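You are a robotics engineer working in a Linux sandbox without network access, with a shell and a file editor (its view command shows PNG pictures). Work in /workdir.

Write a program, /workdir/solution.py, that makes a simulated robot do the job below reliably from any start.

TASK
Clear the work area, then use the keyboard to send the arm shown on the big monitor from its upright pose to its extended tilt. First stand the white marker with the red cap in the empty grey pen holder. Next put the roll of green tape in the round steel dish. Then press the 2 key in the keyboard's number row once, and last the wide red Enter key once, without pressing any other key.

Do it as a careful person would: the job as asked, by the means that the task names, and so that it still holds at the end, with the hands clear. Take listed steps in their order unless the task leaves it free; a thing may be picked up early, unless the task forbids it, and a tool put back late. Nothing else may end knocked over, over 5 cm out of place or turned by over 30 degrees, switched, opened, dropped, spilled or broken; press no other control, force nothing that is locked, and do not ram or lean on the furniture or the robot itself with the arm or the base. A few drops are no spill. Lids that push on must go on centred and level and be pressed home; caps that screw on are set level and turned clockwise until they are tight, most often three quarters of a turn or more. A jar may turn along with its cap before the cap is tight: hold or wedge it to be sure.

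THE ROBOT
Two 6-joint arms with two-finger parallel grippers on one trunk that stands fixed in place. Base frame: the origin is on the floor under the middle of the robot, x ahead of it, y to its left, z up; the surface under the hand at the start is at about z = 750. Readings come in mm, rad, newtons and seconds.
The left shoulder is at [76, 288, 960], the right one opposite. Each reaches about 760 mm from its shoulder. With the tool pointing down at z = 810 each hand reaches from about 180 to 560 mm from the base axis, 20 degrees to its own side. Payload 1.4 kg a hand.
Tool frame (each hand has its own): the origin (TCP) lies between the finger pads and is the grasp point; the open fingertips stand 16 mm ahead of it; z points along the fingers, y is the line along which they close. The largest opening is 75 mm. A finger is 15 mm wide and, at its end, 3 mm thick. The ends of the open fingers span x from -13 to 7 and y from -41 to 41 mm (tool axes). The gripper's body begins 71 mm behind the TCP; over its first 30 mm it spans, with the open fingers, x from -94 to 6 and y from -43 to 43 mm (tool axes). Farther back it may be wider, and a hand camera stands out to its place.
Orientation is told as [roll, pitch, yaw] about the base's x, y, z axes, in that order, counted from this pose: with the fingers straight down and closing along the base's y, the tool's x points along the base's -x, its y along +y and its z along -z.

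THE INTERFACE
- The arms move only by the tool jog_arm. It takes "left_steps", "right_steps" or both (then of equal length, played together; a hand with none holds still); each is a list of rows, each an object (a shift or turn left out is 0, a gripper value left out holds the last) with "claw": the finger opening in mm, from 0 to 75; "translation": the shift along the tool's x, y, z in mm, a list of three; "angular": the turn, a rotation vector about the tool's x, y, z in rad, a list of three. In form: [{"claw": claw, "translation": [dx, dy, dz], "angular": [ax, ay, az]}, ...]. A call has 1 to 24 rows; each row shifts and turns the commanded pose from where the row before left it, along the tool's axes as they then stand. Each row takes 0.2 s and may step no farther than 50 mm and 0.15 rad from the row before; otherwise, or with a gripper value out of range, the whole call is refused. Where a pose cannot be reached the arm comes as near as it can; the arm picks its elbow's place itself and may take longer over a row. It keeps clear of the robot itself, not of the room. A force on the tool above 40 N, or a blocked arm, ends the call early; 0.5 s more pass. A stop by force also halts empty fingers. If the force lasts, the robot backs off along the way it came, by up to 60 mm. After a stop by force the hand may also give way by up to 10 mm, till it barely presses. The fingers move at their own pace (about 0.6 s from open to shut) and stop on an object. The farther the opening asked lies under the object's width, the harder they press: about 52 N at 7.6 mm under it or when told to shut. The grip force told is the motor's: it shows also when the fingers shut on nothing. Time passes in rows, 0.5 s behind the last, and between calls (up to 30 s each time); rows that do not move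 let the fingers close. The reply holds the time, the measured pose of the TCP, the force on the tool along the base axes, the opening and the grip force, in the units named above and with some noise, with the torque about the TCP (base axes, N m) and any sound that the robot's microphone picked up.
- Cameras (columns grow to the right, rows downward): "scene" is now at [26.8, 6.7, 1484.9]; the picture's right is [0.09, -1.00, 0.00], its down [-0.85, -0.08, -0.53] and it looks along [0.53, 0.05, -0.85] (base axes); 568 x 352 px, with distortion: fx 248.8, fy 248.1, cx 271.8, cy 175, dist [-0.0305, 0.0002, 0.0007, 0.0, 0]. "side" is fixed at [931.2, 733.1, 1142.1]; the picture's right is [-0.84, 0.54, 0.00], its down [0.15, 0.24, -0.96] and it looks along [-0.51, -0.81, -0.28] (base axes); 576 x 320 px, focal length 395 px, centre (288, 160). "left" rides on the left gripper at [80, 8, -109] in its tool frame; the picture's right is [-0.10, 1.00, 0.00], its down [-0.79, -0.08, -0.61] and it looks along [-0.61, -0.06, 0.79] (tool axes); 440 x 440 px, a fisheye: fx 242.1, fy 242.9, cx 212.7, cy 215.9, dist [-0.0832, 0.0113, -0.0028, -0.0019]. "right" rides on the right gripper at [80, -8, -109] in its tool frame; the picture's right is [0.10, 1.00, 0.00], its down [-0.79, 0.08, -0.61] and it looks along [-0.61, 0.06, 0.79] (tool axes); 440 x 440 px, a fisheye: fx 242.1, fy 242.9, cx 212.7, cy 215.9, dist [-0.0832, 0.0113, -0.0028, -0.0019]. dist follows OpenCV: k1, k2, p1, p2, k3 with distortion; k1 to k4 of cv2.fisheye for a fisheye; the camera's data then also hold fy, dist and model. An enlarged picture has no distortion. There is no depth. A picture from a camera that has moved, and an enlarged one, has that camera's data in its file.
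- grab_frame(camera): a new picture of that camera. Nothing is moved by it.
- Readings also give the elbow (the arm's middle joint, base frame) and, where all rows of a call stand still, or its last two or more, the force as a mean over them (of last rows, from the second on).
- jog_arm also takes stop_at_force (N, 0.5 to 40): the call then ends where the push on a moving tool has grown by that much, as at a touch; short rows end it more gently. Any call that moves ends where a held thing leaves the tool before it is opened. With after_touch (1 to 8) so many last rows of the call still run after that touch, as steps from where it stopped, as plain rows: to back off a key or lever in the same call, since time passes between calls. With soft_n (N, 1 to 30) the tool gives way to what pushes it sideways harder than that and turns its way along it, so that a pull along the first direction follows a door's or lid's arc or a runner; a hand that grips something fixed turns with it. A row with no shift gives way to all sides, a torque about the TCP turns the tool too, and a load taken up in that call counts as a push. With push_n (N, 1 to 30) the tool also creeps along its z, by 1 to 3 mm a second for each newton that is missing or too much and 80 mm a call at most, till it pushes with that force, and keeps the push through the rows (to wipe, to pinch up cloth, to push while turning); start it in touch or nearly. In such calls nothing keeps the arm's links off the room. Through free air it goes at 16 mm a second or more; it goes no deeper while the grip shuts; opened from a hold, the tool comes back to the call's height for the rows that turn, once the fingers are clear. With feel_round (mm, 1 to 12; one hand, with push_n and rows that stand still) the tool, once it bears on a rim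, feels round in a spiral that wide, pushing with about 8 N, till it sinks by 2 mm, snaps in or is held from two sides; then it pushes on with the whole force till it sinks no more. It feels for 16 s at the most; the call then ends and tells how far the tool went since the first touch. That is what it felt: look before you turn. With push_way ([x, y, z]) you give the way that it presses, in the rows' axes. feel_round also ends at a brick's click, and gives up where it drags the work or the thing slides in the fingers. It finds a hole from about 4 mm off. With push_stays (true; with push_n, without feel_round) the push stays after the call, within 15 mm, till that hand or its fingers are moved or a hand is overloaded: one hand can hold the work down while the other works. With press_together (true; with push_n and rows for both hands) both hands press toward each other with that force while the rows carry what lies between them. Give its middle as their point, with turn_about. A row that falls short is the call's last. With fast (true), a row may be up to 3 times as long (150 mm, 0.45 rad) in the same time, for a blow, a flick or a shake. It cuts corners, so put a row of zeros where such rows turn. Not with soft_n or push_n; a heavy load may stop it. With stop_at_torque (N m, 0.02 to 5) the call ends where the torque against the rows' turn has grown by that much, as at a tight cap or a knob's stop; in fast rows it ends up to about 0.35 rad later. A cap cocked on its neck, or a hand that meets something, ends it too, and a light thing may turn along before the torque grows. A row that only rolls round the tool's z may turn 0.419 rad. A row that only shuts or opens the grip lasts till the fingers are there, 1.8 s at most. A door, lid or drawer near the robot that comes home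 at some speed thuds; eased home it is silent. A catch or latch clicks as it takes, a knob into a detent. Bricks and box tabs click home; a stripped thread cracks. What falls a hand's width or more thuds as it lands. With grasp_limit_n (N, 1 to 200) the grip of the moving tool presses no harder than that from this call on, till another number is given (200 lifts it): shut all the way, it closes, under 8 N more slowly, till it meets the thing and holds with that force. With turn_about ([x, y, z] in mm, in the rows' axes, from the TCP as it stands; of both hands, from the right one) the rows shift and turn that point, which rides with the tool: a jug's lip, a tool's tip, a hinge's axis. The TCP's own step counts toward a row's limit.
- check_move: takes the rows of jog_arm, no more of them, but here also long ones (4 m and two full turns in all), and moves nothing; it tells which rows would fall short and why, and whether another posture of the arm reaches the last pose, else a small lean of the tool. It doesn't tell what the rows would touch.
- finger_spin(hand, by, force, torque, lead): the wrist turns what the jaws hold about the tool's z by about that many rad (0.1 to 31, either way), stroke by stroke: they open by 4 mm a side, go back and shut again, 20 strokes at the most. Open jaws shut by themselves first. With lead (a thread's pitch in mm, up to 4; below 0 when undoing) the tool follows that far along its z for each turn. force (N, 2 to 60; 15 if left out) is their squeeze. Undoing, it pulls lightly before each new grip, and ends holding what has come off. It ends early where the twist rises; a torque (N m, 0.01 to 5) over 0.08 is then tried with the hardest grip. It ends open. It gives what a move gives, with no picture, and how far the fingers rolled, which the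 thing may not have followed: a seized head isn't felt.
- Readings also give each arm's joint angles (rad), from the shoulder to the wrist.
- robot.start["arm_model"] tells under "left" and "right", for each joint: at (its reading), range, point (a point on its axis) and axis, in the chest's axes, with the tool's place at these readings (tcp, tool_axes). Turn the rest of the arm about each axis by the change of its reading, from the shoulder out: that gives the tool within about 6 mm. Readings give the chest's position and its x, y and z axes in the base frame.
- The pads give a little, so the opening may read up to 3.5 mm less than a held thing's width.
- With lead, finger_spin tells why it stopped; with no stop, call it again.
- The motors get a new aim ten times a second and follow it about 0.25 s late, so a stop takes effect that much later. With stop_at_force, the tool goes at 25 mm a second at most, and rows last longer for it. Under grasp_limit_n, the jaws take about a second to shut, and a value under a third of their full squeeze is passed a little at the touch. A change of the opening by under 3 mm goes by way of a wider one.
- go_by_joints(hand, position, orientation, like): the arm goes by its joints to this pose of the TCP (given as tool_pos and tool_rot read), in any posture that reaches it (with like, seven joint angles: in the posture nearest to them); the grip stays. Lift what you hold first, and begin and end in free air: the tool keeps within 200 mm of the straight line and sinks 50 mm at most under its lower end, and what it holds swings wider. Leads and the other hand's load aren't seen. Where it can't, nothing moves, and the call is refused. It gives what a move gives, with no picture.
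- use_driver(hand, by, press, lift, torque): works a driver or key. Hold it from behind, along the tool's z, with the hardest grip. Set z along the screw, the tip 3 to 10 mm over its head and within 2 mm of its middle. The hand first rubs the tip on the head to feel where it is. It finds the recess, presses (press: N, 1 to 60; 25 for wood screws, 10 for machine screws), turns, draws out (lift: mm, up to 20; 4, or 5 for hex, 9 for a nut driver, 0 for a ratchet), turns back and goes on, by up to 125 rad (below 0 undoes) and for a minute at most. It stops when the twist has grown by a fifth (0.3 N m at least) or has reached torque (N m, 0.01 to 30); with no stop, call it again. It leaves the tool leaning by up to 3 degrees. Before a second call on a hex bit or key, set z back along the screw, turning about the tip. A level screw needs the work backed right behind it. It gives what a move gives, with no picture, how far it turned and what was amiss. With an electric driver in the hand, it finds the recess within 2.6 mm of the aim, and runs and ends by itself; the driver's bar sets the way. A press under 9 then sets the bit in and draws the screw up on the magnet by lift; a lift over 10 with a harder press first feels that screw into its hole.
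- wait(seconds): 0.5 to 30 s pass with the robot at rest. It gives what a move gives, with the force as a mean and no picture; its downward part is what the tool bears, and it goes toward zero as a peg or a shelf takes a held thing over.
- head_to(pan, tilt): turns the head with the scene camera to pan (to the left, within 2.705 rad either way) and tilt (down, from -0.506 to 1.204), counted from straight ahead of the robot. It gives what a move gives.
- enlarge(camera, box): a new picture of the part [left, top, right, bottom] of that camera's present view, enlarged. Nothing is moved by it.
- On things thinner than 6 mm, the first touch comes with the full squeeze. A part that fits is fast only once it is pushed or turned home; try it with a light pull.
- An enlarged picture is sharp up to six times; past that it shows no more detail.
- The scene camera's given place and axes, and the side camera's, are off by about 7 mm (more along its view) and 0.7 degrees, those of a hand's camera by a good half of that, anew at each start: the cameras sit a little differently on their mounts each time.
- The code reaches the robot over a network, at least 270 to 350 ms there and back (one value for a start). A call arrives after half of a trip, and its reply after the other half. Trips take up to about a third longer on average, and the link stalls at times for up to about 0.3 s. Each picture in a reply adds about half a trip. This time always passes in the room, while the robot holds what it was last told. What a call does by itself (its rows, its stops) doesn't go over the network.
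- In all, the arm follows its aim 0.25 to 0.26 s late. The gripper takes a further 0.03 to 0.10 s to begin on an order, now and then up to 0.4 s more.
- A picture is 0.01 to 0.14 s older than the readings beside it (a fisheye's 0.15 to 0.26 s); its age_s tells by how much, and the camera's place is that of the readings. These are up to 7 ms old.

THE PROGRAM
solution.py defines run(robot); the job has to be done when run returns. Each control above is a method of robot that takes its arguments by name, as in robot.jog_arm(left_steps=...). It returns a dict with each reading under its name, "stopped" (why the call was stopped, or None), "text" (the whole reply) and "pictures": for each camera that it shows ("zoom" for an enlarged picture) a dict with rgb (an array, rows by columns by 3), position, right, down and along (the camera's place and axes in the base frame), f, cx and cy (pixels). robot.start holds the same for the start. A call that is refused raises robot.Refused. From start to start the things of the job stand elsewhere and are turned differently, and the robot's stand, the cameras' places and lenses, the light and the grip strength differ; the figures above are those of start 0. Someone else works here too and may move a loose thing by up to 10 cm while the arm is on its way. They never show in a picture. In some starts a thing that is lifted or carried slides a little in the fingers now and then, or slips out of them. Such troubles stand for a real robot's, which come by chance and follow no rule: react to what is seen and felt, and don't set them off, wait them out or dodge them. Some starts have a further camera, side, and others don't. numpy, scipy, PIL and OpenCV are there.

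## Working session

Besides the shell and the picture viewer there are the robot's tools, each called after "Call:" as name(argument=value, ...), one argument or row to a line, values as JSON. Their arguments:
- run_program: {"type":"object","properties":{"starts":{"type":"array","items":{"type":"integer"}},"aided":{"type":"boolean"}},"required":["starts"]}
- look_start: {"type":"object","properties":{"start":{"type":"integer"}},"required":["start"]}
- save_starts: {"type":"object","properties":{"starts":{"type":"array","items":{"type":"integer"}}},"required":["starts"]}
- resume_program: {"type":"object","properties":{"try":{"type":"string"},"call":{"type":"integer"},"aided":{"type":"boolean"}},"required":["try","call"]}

Start 0 reads:
clock: 0.0
left_tool_pos: [236.3, 134.9, 1033.9]
left_tool_rot: [-0.009, 0.0, -0.004]
left_contact_force: [-0.3, -1.1, 0.9]
left_ft_torque: [-0.04, 0.0, 0.01]
left_grip_width: 74.9
left_grasp_force: 0.1
left_joint angles: [0.639, 0.028, 0.0, 1.583, 1.527, 1.564, 0.635]
left_elbow: [82.0, 284.1, 1224.0]
right_tool_pos: [397.1, -302.5, 884.3]
right_tool_rot: [-0.005, 0.0, 0.0]
right_contact_force: [-0.3, -0.4, -0.1]
right_ft_torque: [-0.03, 0.01, -0.01]
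right_grip_width: 74.9
right_grasp_force: 0.0
right_joint angles: [-0.003, 0.468, 0.0, 1.628, 1.044, 1.576, -0.005]
right_elbow: [198.9, -301.0, 1196.0]
chest position: [-0.0, -0.1, 960.1]
chest axes: [[1.0, 0.0, 0.0], [0.0, 1.0, 0.0], [0.0, 0.0, 1.0]]
head pan, tilt: [0.093, 1.014]
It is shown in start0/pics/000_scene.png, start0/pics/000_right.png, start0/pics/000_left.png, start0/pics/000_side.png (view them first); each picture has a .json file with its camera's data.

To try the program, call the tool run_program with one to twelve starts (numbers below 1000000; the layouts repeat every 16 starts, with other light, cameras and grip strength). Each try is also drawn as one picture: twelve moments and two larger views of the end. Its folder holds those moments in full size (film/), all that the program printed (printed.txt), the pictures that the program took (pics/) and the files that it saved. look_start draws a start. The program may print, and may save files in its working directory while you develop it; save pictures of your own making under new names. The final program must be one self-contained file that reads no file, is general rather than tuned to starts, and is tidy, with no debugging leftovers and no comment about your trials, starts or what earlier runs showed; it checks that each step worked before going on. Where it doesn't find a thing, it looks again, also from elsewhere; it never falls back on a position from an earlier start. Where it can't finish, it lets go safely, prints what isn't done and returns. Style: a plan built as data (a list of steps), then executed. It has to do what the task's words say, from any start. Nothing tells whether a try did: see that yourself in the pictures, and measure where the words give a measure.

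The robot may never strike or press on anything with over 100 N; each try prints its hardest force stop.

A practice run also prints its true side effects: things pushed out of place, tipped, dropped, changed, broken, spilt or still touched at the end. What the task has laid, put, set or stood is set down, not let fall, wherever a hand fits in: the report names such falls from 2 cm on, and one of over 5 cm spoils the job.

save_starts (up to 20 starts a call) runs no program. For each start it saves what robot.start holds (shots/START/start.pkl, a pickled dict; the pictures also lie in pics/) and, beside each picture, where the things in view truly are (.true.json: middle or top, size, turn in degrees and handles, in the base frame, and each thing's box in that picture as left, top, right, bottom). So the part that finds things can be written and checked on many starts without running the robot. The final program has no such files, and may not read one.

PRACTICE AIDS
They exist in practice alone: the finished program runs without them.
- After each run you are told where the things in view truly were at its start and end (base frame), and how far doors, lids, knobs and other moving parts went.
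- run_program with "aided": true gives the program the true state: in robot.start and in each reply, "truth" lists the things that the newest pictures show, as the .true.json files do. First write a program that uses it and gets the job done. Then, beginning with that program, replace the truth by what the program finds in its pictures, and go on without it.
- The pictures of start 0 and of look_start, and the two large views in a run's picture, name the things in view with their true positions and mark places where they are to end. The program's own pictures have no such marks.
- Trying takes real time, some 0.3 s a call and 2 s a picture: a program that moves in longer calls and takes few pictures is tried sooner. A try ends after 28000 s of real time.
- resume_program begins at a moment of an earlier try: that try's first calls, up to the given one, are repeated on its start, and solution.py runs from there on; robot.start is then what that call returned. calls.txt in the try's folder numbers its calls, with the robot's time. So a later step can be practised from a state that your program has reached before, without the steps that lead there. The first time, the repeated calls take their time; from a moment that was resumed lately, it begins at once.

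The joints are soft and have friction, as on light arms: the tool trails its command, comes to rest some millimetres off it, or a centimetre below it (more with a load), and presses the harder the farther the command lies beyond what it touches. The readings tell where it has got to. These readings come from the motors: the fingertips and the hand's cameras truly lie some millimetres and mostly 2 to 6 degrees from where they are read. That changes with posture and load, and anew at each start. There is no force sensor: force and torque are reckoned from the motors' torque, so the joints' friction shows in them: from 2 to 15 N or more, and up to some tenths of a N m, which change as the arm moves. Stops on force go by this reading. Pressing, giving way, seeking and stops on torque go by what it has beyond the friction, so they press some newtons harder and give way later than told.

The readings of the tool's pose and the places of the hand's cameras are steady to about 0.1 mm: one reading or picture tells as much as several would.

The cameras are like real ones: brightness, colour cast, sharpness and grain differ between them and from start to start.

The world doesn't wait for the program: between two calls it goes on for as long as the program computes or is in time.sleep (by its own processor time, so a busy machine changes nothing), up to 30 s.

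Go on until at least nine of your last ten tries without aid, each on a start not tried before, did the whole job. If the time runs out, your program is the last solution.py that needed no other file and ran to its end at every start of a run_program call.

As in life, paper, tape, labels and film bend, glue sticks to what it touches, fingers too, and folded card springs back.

```bash
cd /workdir; ls -laR . | head -50; cat start0/pics/*.json; nproc; free -g; python3 -c "import cv2, scipy, numpy; print(cv2.__version__, scipy.__version__, numpy.__version__)"; pip list 2>/dev/null
```

```text
.:
total 16
drwxr-xr-x  4 agent agent 4096 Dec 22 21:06 .
drwxr-xr-x 22 root  root  4096 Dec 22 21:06 ..
drwxr-xr-x  2 agent agent 4096 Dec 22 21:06 pics
drwxr-xr-x  3 agent agent 4096 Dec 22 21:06 start0

./pics:
total 8
drwxr-xr-x 2 agent agent 4096 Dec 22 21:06 .
drwxr-xr-x 4 agent agent 4096 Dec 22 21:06 ..

./start0:
total 12
drwxr-xr-x 3 agent agent 4096 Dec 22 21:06 .
drwxr-xr-x 4 agent agent 4096 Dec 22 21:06 ..
drwxr-xr-x 2 agent agent 4096 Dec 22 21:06 pics

./start0/pics:
total 1204
drwxr-xr-x 2 agent agent   4096 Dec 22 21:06 .
drwxr-xr-x 3 agent agent   4096 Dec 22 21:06 ..
-rw-r--r-- 1 agent agent    275 Jan  1  1970 000_left.json
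-rw-r--r-- 1 agent agent 298171 Jan  1  1970 000_left.png
-rw-r--r-- 1 agent agent    274 Jan  1  1970 000_right.json
-rw-r--r-- 1 agent agent 294307 Jan  1  1970 000_right.png
-rw-r--r-- 1 agent agent    266 Jan  1  1970 000_scene.json
-rw-r--r-- 1 agent agent 310035 Jan  1  1970 000_scene.png
-rw-r--r-- 1 agent agent    196 Jan  1  1970 000_side.json
-rw-r--r-- 1 agent agent 299868 Jan  1  1970 000_side.png
{"position": [156.8, 143.6, 1143.2], "right": [0.0995, 0.995, -0.0083], "down": [0.7871, -0.0737, 0.6124], "along": [0.6087, -0.0675, -0.7905], "f": 242.1, "cx": 212.7, "cy": 215.9, "fy": 242.9, "dist": [-0.0832, 0.0113, -0.0028, -0.0019], "model": "fisheye", "age_s": 0.251}{"position": [317.5, -309.3, 993.4], "right": [-0.0989, 0.995, -0.0051], "down": [0.7864, 0.0813, 0.6123], "along": [0.6097, 0.0566, -0.7906], "f": 242.1, "cx": 212.7, "cy": 215.9, "fy": 242.9, "dist": [-0.0832, 0.0113, -0.0028, -0.0019], "model": "fisheye", "age_s": 0.211}{"position": [26.8, 6.7, 1484.9], "right": [0.0918, -0.9958, 0.0], "down": [-0.8455, -0.078, -0.5282], "along": [0.526, 0.0485, -0.8491], "f": 248.8, "cx": 271.8, "cy": 175.0, "fy": 248.1, "dist": [-0.0305, 0.0002, 0.0007, 0.0, 0], "model": "radial", "age_s": 0.048}{"position": [931.2, 733.1, 1142.1], "right": [-0.8444, 0.5357, 0.0], "down": [0.1497, 0.2359, -0.9602], "along": [-0.5144, -0.8108, -0.2794], "f": 394.7, "cx": 288.0, "cy": 160.0, "age_s": 0.033}2
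               total        used        free      shared  buff/cache   available
Mem:               3           0           3           0           0           3
Swap:              0           0           0
4.12.0 1.16.1 2.3.5
```

View /workdir/start0/pics/000_scene.png

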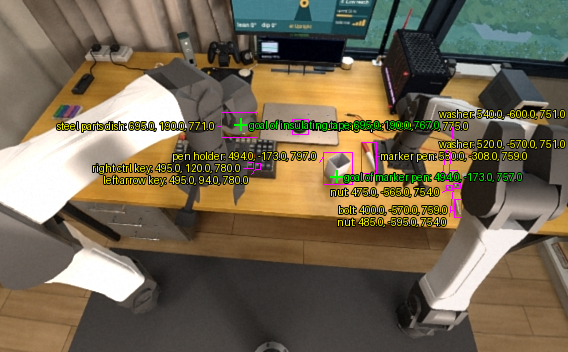

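View /workdir/start0/pics/000_right.png

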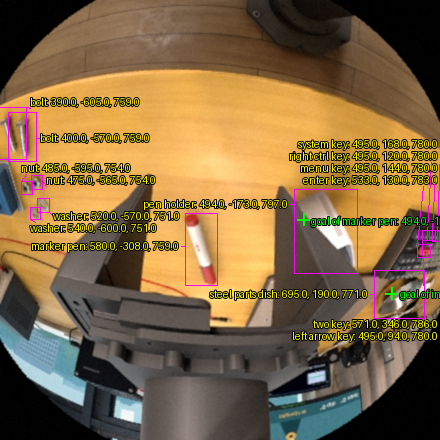

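View /workdir/start0/pics/000_left.png

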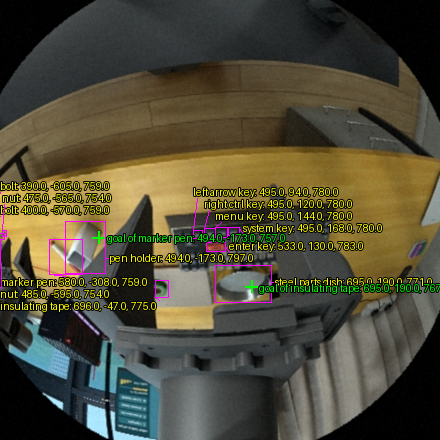

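View /workdir/start0/pics/000_side.png

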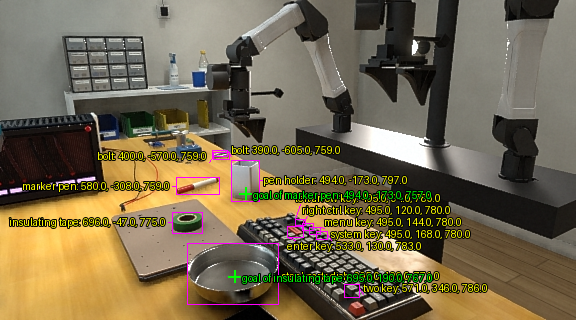

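Call:
save_starts(
  starts=[0,1,2,3,4,5,6,7,8,9,10,11,12,13,14,15,16,17,18,19],
)

```text
shots/0: start.pkl, pics/000_scene.true.json, pics/000_right.true.json, pics/000_left.true.json, pics/000_side.true.json
shots/1: start.pkl, pics/000_scene.true.json, pics/000_right.true.json, pics/000_left.true.json, pics/000_side.true.json
shots/2: start.pkl, pics/000_scene.true.json, pics/000_right.true.json, pics/000_left.true.json, pics/000_side.true.json
shots/3: start.pkl, pics/000_scene.true.json, pics/000_right.true.json, pics/000_left.true.json, pics/000_side.true.json
shots/4: start.pkl, pics/000_scene.true.json, pics/000_right.true.json, pics/000_left.true.json, pics/000_side.true.json
shots/5: start.pkl, pics/000_scene.true.json, pics/000_right.true.json, pics/000_left.true.json, pics/000_side.true.json
shots/6: start.pkl, pics/000_scene.true.json, pics/000_right.true.json, pics/000_left.true.json, pics/000_side.true.json
shots/7: start.pkl, pics/000_scene.true.json, pics/000_right.true.json, pics/000_left.true.json, pics/000_side.true.json
shots/8: start.pkl, pics/000_scene.true.json, pics/000_right.true.json, pics/000_left.true.json, pics/000_side.true.json
shots/9: start.pkl, pics/000_scene.true.json, pics/000_right.true.json, pics/000_left.true.json, pics/000_side.true.json
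shots/10: start.pkl, pics/000_scene.true.json, pics/000_right.true.json, pics/000_left.true.json, pics/000_side.true.json
shots/11: start.pkl, pics/000_scene.true.json, pics/000_right.true.json, pics/000_left.true.json, pics/000_side.true.json
shots/12: start.pkl, pics/000_scene.true.json, pics/000_right.true.json, pics/000_left.true.json, pics/000_side.true.json
shots/13: start.pkl, pics/000_scene.true.json, pics/000_right.true.json, pics/000_left.true.json, pics/000_side.true.json
shots/14: start.pkl, pics/000_scene.true.json, pics/000_right.true.json, pics/000_left.true.json, pics/000_side.true.json
shots/15: start.pkl, pics/000_scene.true.json, pics/000_right.true.json, pics/000_left.true.json, pics/000_side.true.json
shots/16: start.pkl, pics/000_scene.true.json, pics/000_right.true.json, pics/000_left.true.json, pics/000_side.true.json
shots/17: start.pkl, pics/000_scene.true.json, pics/000_right.true.json, pics/000_left.true.json, pics/000_side.true.json
shots/18: start.pkl, pics/000_scene.true.json, pics/000_right.true.json, pics/000_left.true.json, pics/000_side.true.json
shots/19: start.pkl, pics/000_scene.true.json, pics/000_right.true.json, pics/000_left.true.json, pics/000_side.true.json
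```

```bash
cd /workdir; ls shots/0 shots/0/pics; cat shots/0/pics/000_side.true.json; echo; python3 -c "
import pickle
d=pickle.load(open('shots/0/start.pkl','rb'))
for k,v in d.items():
    if k=='pictures':
        for c,p in v.items(): print(c,{a:(b if a!='rgb' else b.shape) for a,b in p.items()})
    else: print(k,repr(v))
"
```

```text
shots/0:
pics
start.pkl

shots/0/pics:
000_left.json
000_left.png
000_left.true.json
000_right.json
000_right.png
000_right.true.json
000_scene.json
000_scene.png
000_scene.true.json
000_side.json
000_side.png
000_side.true.json
{"time_s": 0.0, "things": [{"name": "marker pen", "centre": [580.0, -308.0, 759.0], "size": [135.0, 20.0, 18.0], "yaw": 16.0, "tilt": 0, "foot_top_z": [750.0, 768.0], "box": [176, 177, 219, 194]}, {"name": "pen holder", "centre": [494.0, -173.0, 797.0], "size": [60.0, 50.0, 94.0], "yaw": -54.0, "tilt": 0, "foot_top_z": [750.0, 844.0], "box": [231, 160, 259, 201]}, {"name": "insulating tape", "centre": [696.0, -47.0, 775.0], "size": [62.0, 62.0, 19.0], "yaw": -90.0, "tilt": 0, "foot_top_z": [766.0, 785.0], "box": [172, 212, 202, 233]}, {"name": "steel parts dish", "centre": [695.0, 190.0, 771.0], "size": [150.0, 146.0, 42.0], "yaw": -90.0, "tilt": 0, "foot_top_z": [750.0, 792.0], "box": [187, 243, 278, 304]}, {"name": "two key", "centre": [571.0, 346.0, 786.0], "handles": [[570.0, 346.0, 791.0]], "moves": "slides", "axis": [0.07, 0.0, -1.0], "now": -0.0, "shut_open": [0.0, 4.0], "box": [344, 284, 359, 297]}, {"name": "enter key", "centre": [533.0, 130.0, 783.0], "handles": [[532.0, 130.0, 787.0]], "moves": "slides", "axis": [0.07, 0.0, -1.0], "now": -0.0, "shut_open": [0.0, 4.0], "box": [287, 226, 303, 237]}, {"name": "bolt", "centre": [400.0, -570.0, 759.0], "size": [58.0, 20.0, 17.0], "yaw": -10.0, "tilt":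 0, "foot_top_z": [750.0, 767.0], "box": [213, 152, 229, 159]}, {"name": "nut", "centre": [475.0, -565.0, 754.0], "size": [19.0, 16.0, 8.0], "yaw": -90.0, "tilt": 0, "foot_top_z": [750.0, 758.0]}, {"name": "washer", "centre": [520.0, -570.0, 751.0], "size": [24.0, 24.0, 3.0], "yaw": -90.0, "tilt": 0, "foot_top_z": [750.0, 753.0]}, {"name": "bolt", "centre": [390.0, -605.0, 759.0], "size": [58.0, 20.0, 17.0], "yaw": 7.0, "tilt": 0, "foot_top_z": [750.0, 767.0], "box": [212, 150, 227, 156]}, {"name": "nut", "centre": [485.0, -595.0, 754.0], "size": [19.0, 16.0, 8.0], "yaw": -70.0, "tilt": 0, "foot_top_z": [750.0, 758.0]}, {"name": "washer", "centre": [540.0, -600.0, 751.0], "size": [24.0, 24.0, 3.0], "yaw": -90.0, "tilt": 0, "foot_top_z": [750.0, 753.0]}, {"name": "menu key", "centre": [495.0, 144.0, 780.0], "handles": [[494.0, 144.0, 785.0]], "moves": "slides", "axis": [0.07, 0.0, -1.0], "now": -0.0, "shut_open": [0.0, 4.0], "box": [309, 227, 320, 234]}, {"name": "right ctrl key", "centre": [495.0, 120.0, 780.0], "handles": [[494.0, 120.0, 785.0]], "moves": "slides", "axis": [0.07, 0.0, -1.0], "now": -0.0, "shut_open": [0.0, 4.0], "box": [302, 223, 313, 230]}, {"name": "system key", "centre": [495.0, 168.0, 780.0], "handles": [[494.0, 168.0, 785.0]], "moves": "slides", "axis": [0.07, 0.0, -1.0], "now": -0.0, "shut_open": [0.0, 4.0], "box": [316, 231, 327, 239]}, {"name": "left arrow key", "centre": [495.0, 94.0, 780.0], "handles": [[494.0, 94.0, 785.0]], "moves": "slides", "axis": [0.07, 0.0, -1.0], "now": -0.0, "shut_open": [0.0, 4.0], "box": [295, 219, 305, 225]}]}
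stopped None
text 'clock: 0.0\nleft_tool_pos: [236.3, 134.9, 1033.9]\nleft_tool_rot: [-0.009, 0.0, -0.004]\nleft_contact_force: [-0.3, -1.1, 0.9]\nleft_ft_torque: [-0.04, 0.0, 0.01]\nleft_grip_width: 74.9\nleft_grasp_force: 0.1\nleft_joint angles: [0.639, 0.028, 0.0, 1.583, 1.527, 1.564, 0.635]\nleft_elbow: [82.0, 284.1, 1224.0]\nright_tool_pos: [397.1, -302.5, 884.3]\nright_tool_rot: [-0.005, 0.0, 0.0]\nright_contact_force: [-0.3, -0.4, -0.1]\nright_ft_torque: [-0.03, 0.01, -0.01]\nright_grip_width: 74.9\nright_grasp_force: 0.0\nright_joint angles: [-0.003, 0.468, 0.0, 1.628, 1.044, 1.576, -0.005]\nright_elbow: [198.9, -301.0, 1196.0]\nchest position: [-0.0, -0.1, 960.1]\nchest axes: [[1.0, 0.0, 0.0], [0.0, 1.0, 0.0], [0.0, 0.0, 1.0]]\nhead pan, tilt: [0.093, 1.014]'
clock 0.0
left_tool_pos [236.3, 134.9, 1033.9]
left_tool_rot [-0.009, 0.0, -0.004]
left_contact_force [-0.3, -1.1, 0.9]
left_ft_torque [-0.04, 0.0, 0.01]
left_grip_width 74.9
left_grasp_force 0.1
left_joint angles [0.639, 0.028, 0.0, 1.583, 1.527, 1.564, 0.635]
left_elbow [82.0, 284.1, 1224.0]
right_tool_pos [397.1, -302.5, 884.3]
right_tool_rot [-0.005, 0.0, 0.0]
right_contact_force [-0.3, -0.4, -0.1]
right_ft_torque [-0.03, 0.01, -0.01]
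right_grip_width 74.9
right_grasp_force 0.0
right_joint angles [-0.003, 0.468, 0.0, 1.628, 1.044, 1.576, -0.005]
right_elbow [198.9, -301.0, 1196.0]
chest position [-0.0, -0.1, 960.1]
chest axes [[1.0, 0.0, 0.0], [0.0, 1.0, 0.0], [0.0, 0.0, 1.0]]
head pan, tilt [0.093, 1.014]
scene {'position': array([  26.8,    6.7, 1484.9]), 'right': array([ 0.0918, -0.9958,  0.    ]), 'down': array([-0.8455, -0.078 , -0.5282]), 'along': array([ 0.526 ,  0.0485, -0.8491]), 'f': 248.8, 'cx': 271.8, 'cy': 175.0, 'fy': 248.1, 'dist': array([-0.0305,  0.0002,  0.0007,  0.    ,  0.    ]), 'model': 'radial', 'age_s': 0.048, 'rgb': (352, 568, 3)}
right {'position': array([ 317.5, -309.3,  993.4]), 'right': array([-0.0989,  0.995 , -0.0051]), 'down': array([0.7864, 0.0813, 0.6123]), 'along': array([ 0.6097,  0.0566, -0.7906]), 'f': 242.1, 'cx': 212.7, 'cy': 215.9, 'fy': 242.9, 'dist': array([-0.0832,  0.0113, -0.0028, -0.0019]), 'model': 'fisheye', 'age_s': 0.211, 'rgb': (440, 440, 3)}
left {'position': array([ 156.8,  143.6, 1143.2]), 'right': array([ 0.0995,  0.995 , -0.0083]), 'down': array([ 0.7871, -0.0737,  0.6124]), 'along': array([ 0.6087, -0.0675, -0.7905]), 'f': 242.1, 'cx': 212.7, 'cy': 215.9, 'fy': 242.9, 'dist': array([-0.0832,  0.0113, -0.0028, -0.0019]), 'model': 'fisheye', 'age_s': 0.251, 'rgb': (440, 440, 3)}
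side {'position': array([ 931.2,  733.1, 1142.1]), 'right': array([-0.8444,  0.5357,  0.    ]), 'down': array([ 0.1497,  0.2359, -0.9602]), 'along': array([-0.5144, -0.8108, -0.2794]), 'f': 394.7, 'cx': 288.0, 'cy': 160.0, 'age_s': 0.033, 'rgb': (320, 576, 3)}
arm_model {'left': {'at': [0.63897, 0.02758, 0.0, 1.58249, 1.52664, 1.56347, 0.636], 'range': [[-2.58309, 3.01942], [-1.53589, 2.05949], [0.0, 0.0], [0.03491, 3.05433], [-1.53589, 1.53589], [0.03491, 3.10669], [-2.05949, 2.05949]], 'point': [[60.0, 300.0, -40.9], [76.0, 288.1, 0.0], [76.0, 288.1, 0.0], [81.9, 283.7, 263.9], [280.3, 136.3, 314.2], [312.3, 112.6, 240.4], [280.6, 135.8, 204.9]], 'axis': [[0.0, 0.0, -1.0], [0.5963, 0.8028, 0.0], [0.0, 0.0, 0.0], [0.5963, 0.8028, 0.0], [0.5963, 0.8028, 0.0], [0.8027, -0.5963, 0.0049], [0.0004, 0.0088, 1.0]], 'slides': [False, False, False, False, False, False, False], 'tcp': [236.5, 134.8, 74.0], 'tool_axes': [[-1.0, 0.0028, 0.0003], [0.0028, 1.0, -0.0088], [-0.0004, -0.0088, -1.0]]}, 'right': {'at': [-0.00419, 0.4674, 0.0, 1.62892, 1.04458, 1.57621, -0.00489], 'range': [[-2.58309, 3.01942], [-1.53589, 2.05949], [0.0, 0.0], [0.03491, 3.05433], [-1.53589, 1.53589], [0.03491, 3.10669], [-2.05949, 2.05949]], 'point': [[60.0, -300.0, -40.9], [80.0, -300.1, 0.0], [80.0, -300.1, 0.0], [198.9, -300.6, 235.7], [441.0, -301.6, 164.7], [480.5, -301.8, 90.7], [441.1, -301.8, 55.4]], 'axis': [[0.0, 0.0, 1.0], [0.0042, 1.0, 0.0], [0.0, 0.0, 0.0], [0.0042, 1.0, 0.0], [0.0042, 1.0, 0.0], [-1.0, 0.0042, -0.0007], [0.0007, -0.0055, -1.0]], 'slides': [False, False, False, False, False, False, False], 'tcp': [397.1, -302.5, -75.6], 'tool_axes': [[-1.0, -0.0008, -0.0007], [-0.0008, 1.0, -0.0055], [0.0007, -0.0055, -1.0]]}}
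```

```bash
cd /workdir; cat > truth.py <<'E'
import json,glob,pickle
def truth(s):
    T={}
    for f in glob.glob(f'/workdir/shots/{s}/pics/*.true.json'):
        j=json.load(open(f))
        L=j if isinstance(j,list) else j.get('things',j)
        for t in L: T[t['name']]=t
    return T
E
head -c 1500 shots/1/pics/000_scene.true.json
```

```text
{"time_s": 0.0, "things": [{"name": "marker pen", "centre": [461.0, -404.0, 759.0], "size": [135.0, 20.0, 18.0], "yaw": -37.0, "tilt": 0, "foot_top_z": [750.0, 768.0], "box": [410, 218, 435, 254]}, {"name": "pen holder", "centre": [357.0, -206.0, 797.0], "size": [60.0, 50.0, 94.0], "yaw": 172.0, "tilt": 0, "foot_top_z": [750.0, 844.0], "box": [348, 239, 378, 279]}, {"name": "insulating tape", "centre": [646.0, -47.0, 775.0], "size": [62.0, 62.0, 19.0], "yaw": -90.0, "tilt": 0, "foot_top_z": [766.0, 785.0], "box": [291, 166, 311, 185]}, {"name": "steel parts dish", "centre": [645.0, 190.0, 771.0], "size": [150.0, 146.0, 42.0], "yaw": -90.0, "tilt": 0, "foot_top_z": [750.0, 792.0], "box": [205, 151, 251, 189]}, {"name": "two key", "centre": [521.0, 346.0, 786.0], "handles": [[520.0, 346.0, 791.0]], "moves": "slides", "axis": [0.07, 0.0, -1.0], "now": -0.0, "shut_open": [0.0, 4.0]}, {"name": "enter key", "centre": [483.0, 130.0, 783.0], "handles": [[482.0, 130.0, 787.0]], "moves": "slides", "axis": [0.07, 0.0, -1.0], "now": -0.0, "shut_open": [0.0, 4.0], "box": [232, 209, 247, 216]}, {"name": "space key", "centre": [445.0, 263.0, 781.0], "handles": [[444.0, 263.0, 785.0]], "moves": "slides", "axis": [0.07, 0.0, -1.0], "now": -0.0, "shut_open": [0.0, 4.0], "box": [171, 217, 212, 226]}, {"name": "alt key", "centre": [445.0, 334.0, 780.0], "handles": [[444.0, 334.0, 785.0]], "moves": "slides", "axis": [0.07, 0.0, -1.0], "now": -0.0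, "shut_open": [0.0, 4.0], "box": [163, 216, 172, 2
```

```bash
cd /workdir; python3 -c "
from truth import *
for s in range(20):
    T=truth(s); d=pickle.load(open(f'shots/{s}/start.pkl','rb'))
    o=[]
    for n in ['marker pen','pen holder','insulating tape','steel parts dish','two key','enter key']:
        t=T.get(n)
        o.append(f\"{n[:6]}:{[int(x) for x in t['centre']]},{t.get('yaw','')}\" if t else n[:6]+':None')
    print(s,' '.join(o)); print('     ',d['left_tool_pos'],d['right_tool_pos'],d['head pan, tilt'],d['chest position'],list(d['pictures']))
names=set()
for s in range(20): names|=set(truth(s))
print(sorted(names))
import cv2,numpy as np
for cam in ['scene','side','right','left']:
    ims=[pickle.load(open(f'shots/{s}/start.pkl','rb'))['pictures'][cam]['rgb'][:,:,::-1] for s in range(16)]
    cv2.imwrite(f'pics/m_{cam}.png',np.vstack([np.hstack(ims[i*4:i*4+4]) for i in range(4)]))
"
```

```text
0 marker:[580, -308, 759],16.0 pen ho:[494, -173, 797],-54.0 insula:[696, -47, 775],-90.0 steel :[695, 190, 771],-90.0 two ke:[571, 346, 786], enter :[533, 130, 783],
      [236.3, 134.9, 1033.9] [397.1, -302.5, 884.3] [0.093, 1.014] [-0.0, -0.1, 960.1] ['scene', 'right', 'left', 'side']
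1 marker:[461, -404, 759],-37.0 pen ho:[357, -206, 797],172.0 insula:[646, -47, 775],-90.0 steel :[645, 190, 771],-90.0 two ke:[521, 346, 786], enter :[483, 130, 783],
      [397.4, 297.6, 885.5] [330.0, -533.2, 886.7] [0.079, 0.873] [0.1, 0.1, 960.2] ['scene', 'right', 'left', 'side']
2 marker:[528, -340, 759],-47.0 pen ho:[509, -90, 797],-75.0 insula:[646, 3, 775],-90.0 steel :[645, 240, 771],-90.0 two ke:[521, 396, 786], enter :[483, 180, 783],
      [274.1, 192.5, 1034.0] [355.2, -503.7, 886.9] [-0.164, 0.951] [-0.0, 0.1, 959.9] ['scene', 'right', 'left', 'side']
3 marker:[444, -394, 759],-110.0 pen ho:[392, -169, 797],46.0 insula:[646, -47, 775],-90.0 steel :[645, 190, 771],-90.0 two ke:[521, 346, 786], enter :[483, 130, 783],
      [243.5, 123.3, 1034.2] [397.2, -301.0, 883.7] [0.117, 0.923] [0.2, -0.2, 960.0] ['scene', 'right', 'left', 'side']
4 marker:[496, -200, 759],-94.0 pen ho:[415, -69, 797],99.0 insula:[646, 3, 775],-90.0 steel :[645, 240, 771],-90.0 two ke:[521, 396, 786], enter :[483, 180, 783],
      [234.6, 137.2, 1034.2] [396.6, -300.2, 884.6] [0.115, 0.894] [-0.0, -0.1, 959.9] ['scene', 'right', 'left', 'side']
5 marker:[475, -342, 759],149.0 pen ho:[544, -209, 797],7.0 insula:[646, 3, 775],-90.0 steel :[645, 240, 771],-90.0 two ke:[521, 396, 786], enter :[483, 180, 783],
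      [397.9, 302.7, 885.5] [398.7, -300.4, 884.9] [-0.18, 1.056] [-0.1, -0.0, 959.9] ['scene', 'right', 'left', 'side']
6 marker:[702, -226, 759],28.0 pen ho:[543, -305, 797],150.0 insula:[632, 70, 775],-45.0 steel :[463, 237, 771],-45.0 two ke:[265, 260, 786], enter :[391, 80, 783],
      [397.5, 302.8, 885.8] [398.3, -302.9, 884.6] [0.047, 1.133] [-0.1, 0.1, 960.0] ['scene', 'right', 'left', 'side']
7 marker:[493, -404, 759],138.0 pen ho:[402, -255, 797],27.0 insula:[596, -97, 775],-90.0 steel :[611, 158, 771],-179.0 two ke:[471, 296, 786], enter :[433, 79, 783],
      [305.8, 299.6, 1033.2] [250.6, -477.6, 1033.4] [-0.347, 1.197] [0.1, 0.0, 959.8] ['scene', 'right', 'left', 'side']
8 marker:[433, -291, 759],51.0 pen ho:[341, -117, 797],-113.0 insula:[646, 3, 775],-90.0 steel :[645, 240, 771],-90.0 two ke:[521, 396, 786], enter :[483, 180, 783],
      [397.7, 298.3, 885.1] [399.2, -302.3, 884.5] [0.103, 1.093] [-0.1, -0.2, 960.0] ['scene', 'right', 'left', 'side']
9 marker:[526, -321, 759],-67.0 pen ho:[367, -197, 797],-35.0 insula:[646, 3, 775],-90.0 steel :[645, 240, 771],-90.0 two ke:[521, 396, 786], enter :[483, 180, 783],
      [277.9, 184.6, 1034.2] [398.1, -302.8, 884.6] [0.195, 1.122] [0.2, -0.1, 960.2] ['scene', 'right', 'left', 'side']
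10 marker:[105, -658, 759],-139.0 pen ho:[25, -532, 797],-77.0 insula:[424, -561, 775],-135.0 steel :[590, -392, 771],-135.0 two ke:[613, -194, 786], enter :[433, -321, 783],
      [305.9, 297.9, 1033.5] [83.5, -558.0, 1033.6] [-0.887, 1.045] [-0.1, -0.1, 959.9] ['scene', 'right', 'left', 'side']
11 marker:[411, -351, 759],-24.0 pen ho:[396, -259, 797],141.0 insula:[646, -47, 775],-90.0 steel :[727, 208, 771],-5.0 two ke:[521, 346, 786], enter :[483, 130, 783],
      [242.4, 122.9, 1034.2] [397.3, -301.0, 884.4] [-0.084, 0.777] [0.0, 0.0, 959.9] ['scene', 'right', 'left', 'side']
12 marker:[470, -180, 759],91.0 pen ho:[417, -64, 797],94.0 insula:[596, 3, 775],-90.0 steel :[595, 240, 771],-90.0 two ke:[471, 396, 786], enter :[433, 180, 783],
      [236.2, 141.1, 1034.6] [397.5, -297.3, 884.6] [0.349, 0.981] [0.0, 0.1, 960.0] ['scene', 'right', 'left', 'side']
13 marker:[496, -147, 759],-28.0 pen ho:[352, -133, 797],-3.0 insula:[646, 3, 775],-90.0 steel :[674, 255, 771],-179.0 two ke:[521, 396, 786], enter :[483, 180, 783],
      [272.1, 192.7, 1033.7] [394.7, -300.3, 884.5] [0.443, 1.042] [-0.1, 0.0, 960.0] ['scene', 'right', 'left', 'side']
14 marker:[394, -325, 759],-60.0 pen ho:[530, -293, 797],-15.0 insula:[646, -47, 775],-90.0 steel :[645, 190, 771],-90.0 two ke:[521, 346, 786], enter :[483, 130, 783],
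      [398.8, 303.4, 885.2] [396.8, -302.8, 884.3] [-0.237, 0.764] [-0.1, 0.2, 959.9] ['scene', 'right', 'left', 'side']
15 marker:[488, -380, 759],-29.0 pen ho:[377, -139, 797],-93.0 insula:[646, -47, 775],-90.0 steel :[645, 190, 771],-90.0 two ke:[521, 346, 786], enter :[483, 130, 783],
      [396.9, 302.9, 886.0] [398.7, -302.8, 884.8] [0.14, 0.885] [-0.1, 0.0, 960.0] ['scene', 'right', 'left', 'side']
16 marker:[580, -308, 759],16.0 pen ho:[494, -173, 797],-54.0 insula:[696, -47, 775],-90.0 steel :[695, 190, 771],-90.0 two ke:[571, 346, 786], enter :[533, 130, 783],
      [397.7, 299.5, 885.1] [338.8, -524.1, 886.3] [0.049, 0.763] [0.1, 0.0, 960.1] ['scene', 'right', 'left', 'side']
17 marker:[461, -404, 759],-37.0 pen ho:[357, -206, 797],172.0 insula:[646, -47, 775],-90.0 steel :[645, 190, 771],-90.0 two ke:[521, 346, 786], enter :[483, 129, 783],
      [244.6, 120.4, 1033.6] [244.7, -122.9, 1033.8] [-0.199, 0.969] [-0.2, 0.1, 960.1] ['scene', 'right', 'left', 'side']
18 marker:[528, -340, 759],-47.0 pen ho:[509, -90, 797],-75.0 insula:[646, 3, 775],-90.0 steel :[645, 240, 771],-90.0 two ke:[521, 396, 786], enter :[483, 180, 783],
      [275.9, 189.5, 1033.9] [354.9, -503.7, 887.0] [0.23, 1.038] [0.1, 0.1, 960.0] ['scene', 'right', 'left', 'side']
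19 marker:[444, -394, 759],-110.0 pen ho:[392, -169, 797],46.0 insula:[646, -47, 775],-90.0 steel :[645, 190, 771],-90.0 two ke:[521, 346, 786], enter :[483, 130, 783],
      [398.9, 299.8, 884.3] [397.1, -300.2, 883.2] [-0.03, 1.066] [0.1, 0.1, 960.0] ['scene', 'right', 'left', 'side']
['alt key', 'barrel plug', 'bolt', 'caps lock key', 'comma key', 'ctrl key', 'down arrow key', 'enter key', 'f five key', 'f four key', 'f one key', 'f seven key', 'f six key', 'f three key', 'f two key', 'five key', 'function key', 'insulating tape', 'left arrow key', 'letter a key', 'letter b key', 'letter c key', 'letter d key', 'letter f key', 'letter h key', 'letter j key', 'letter m key', 'letter n key', 'letter s key', 'letter v key', 'letter x key', 'letter z key', 'marker pen', 'menu key', 'motor test jig', 'nut', 'page down key', 'pen holder', 'phone', 'right alt key', 'right arrow key', 'right ctrl key', 'right shift key', 'run switch', 'shift key', 'slash key', 'space key', 'steel parts dish', 'supply lead', 'system key', 'test disc', 'tissue', 'two key', 'up arrow key', 'upper door latch', 'washer']
```

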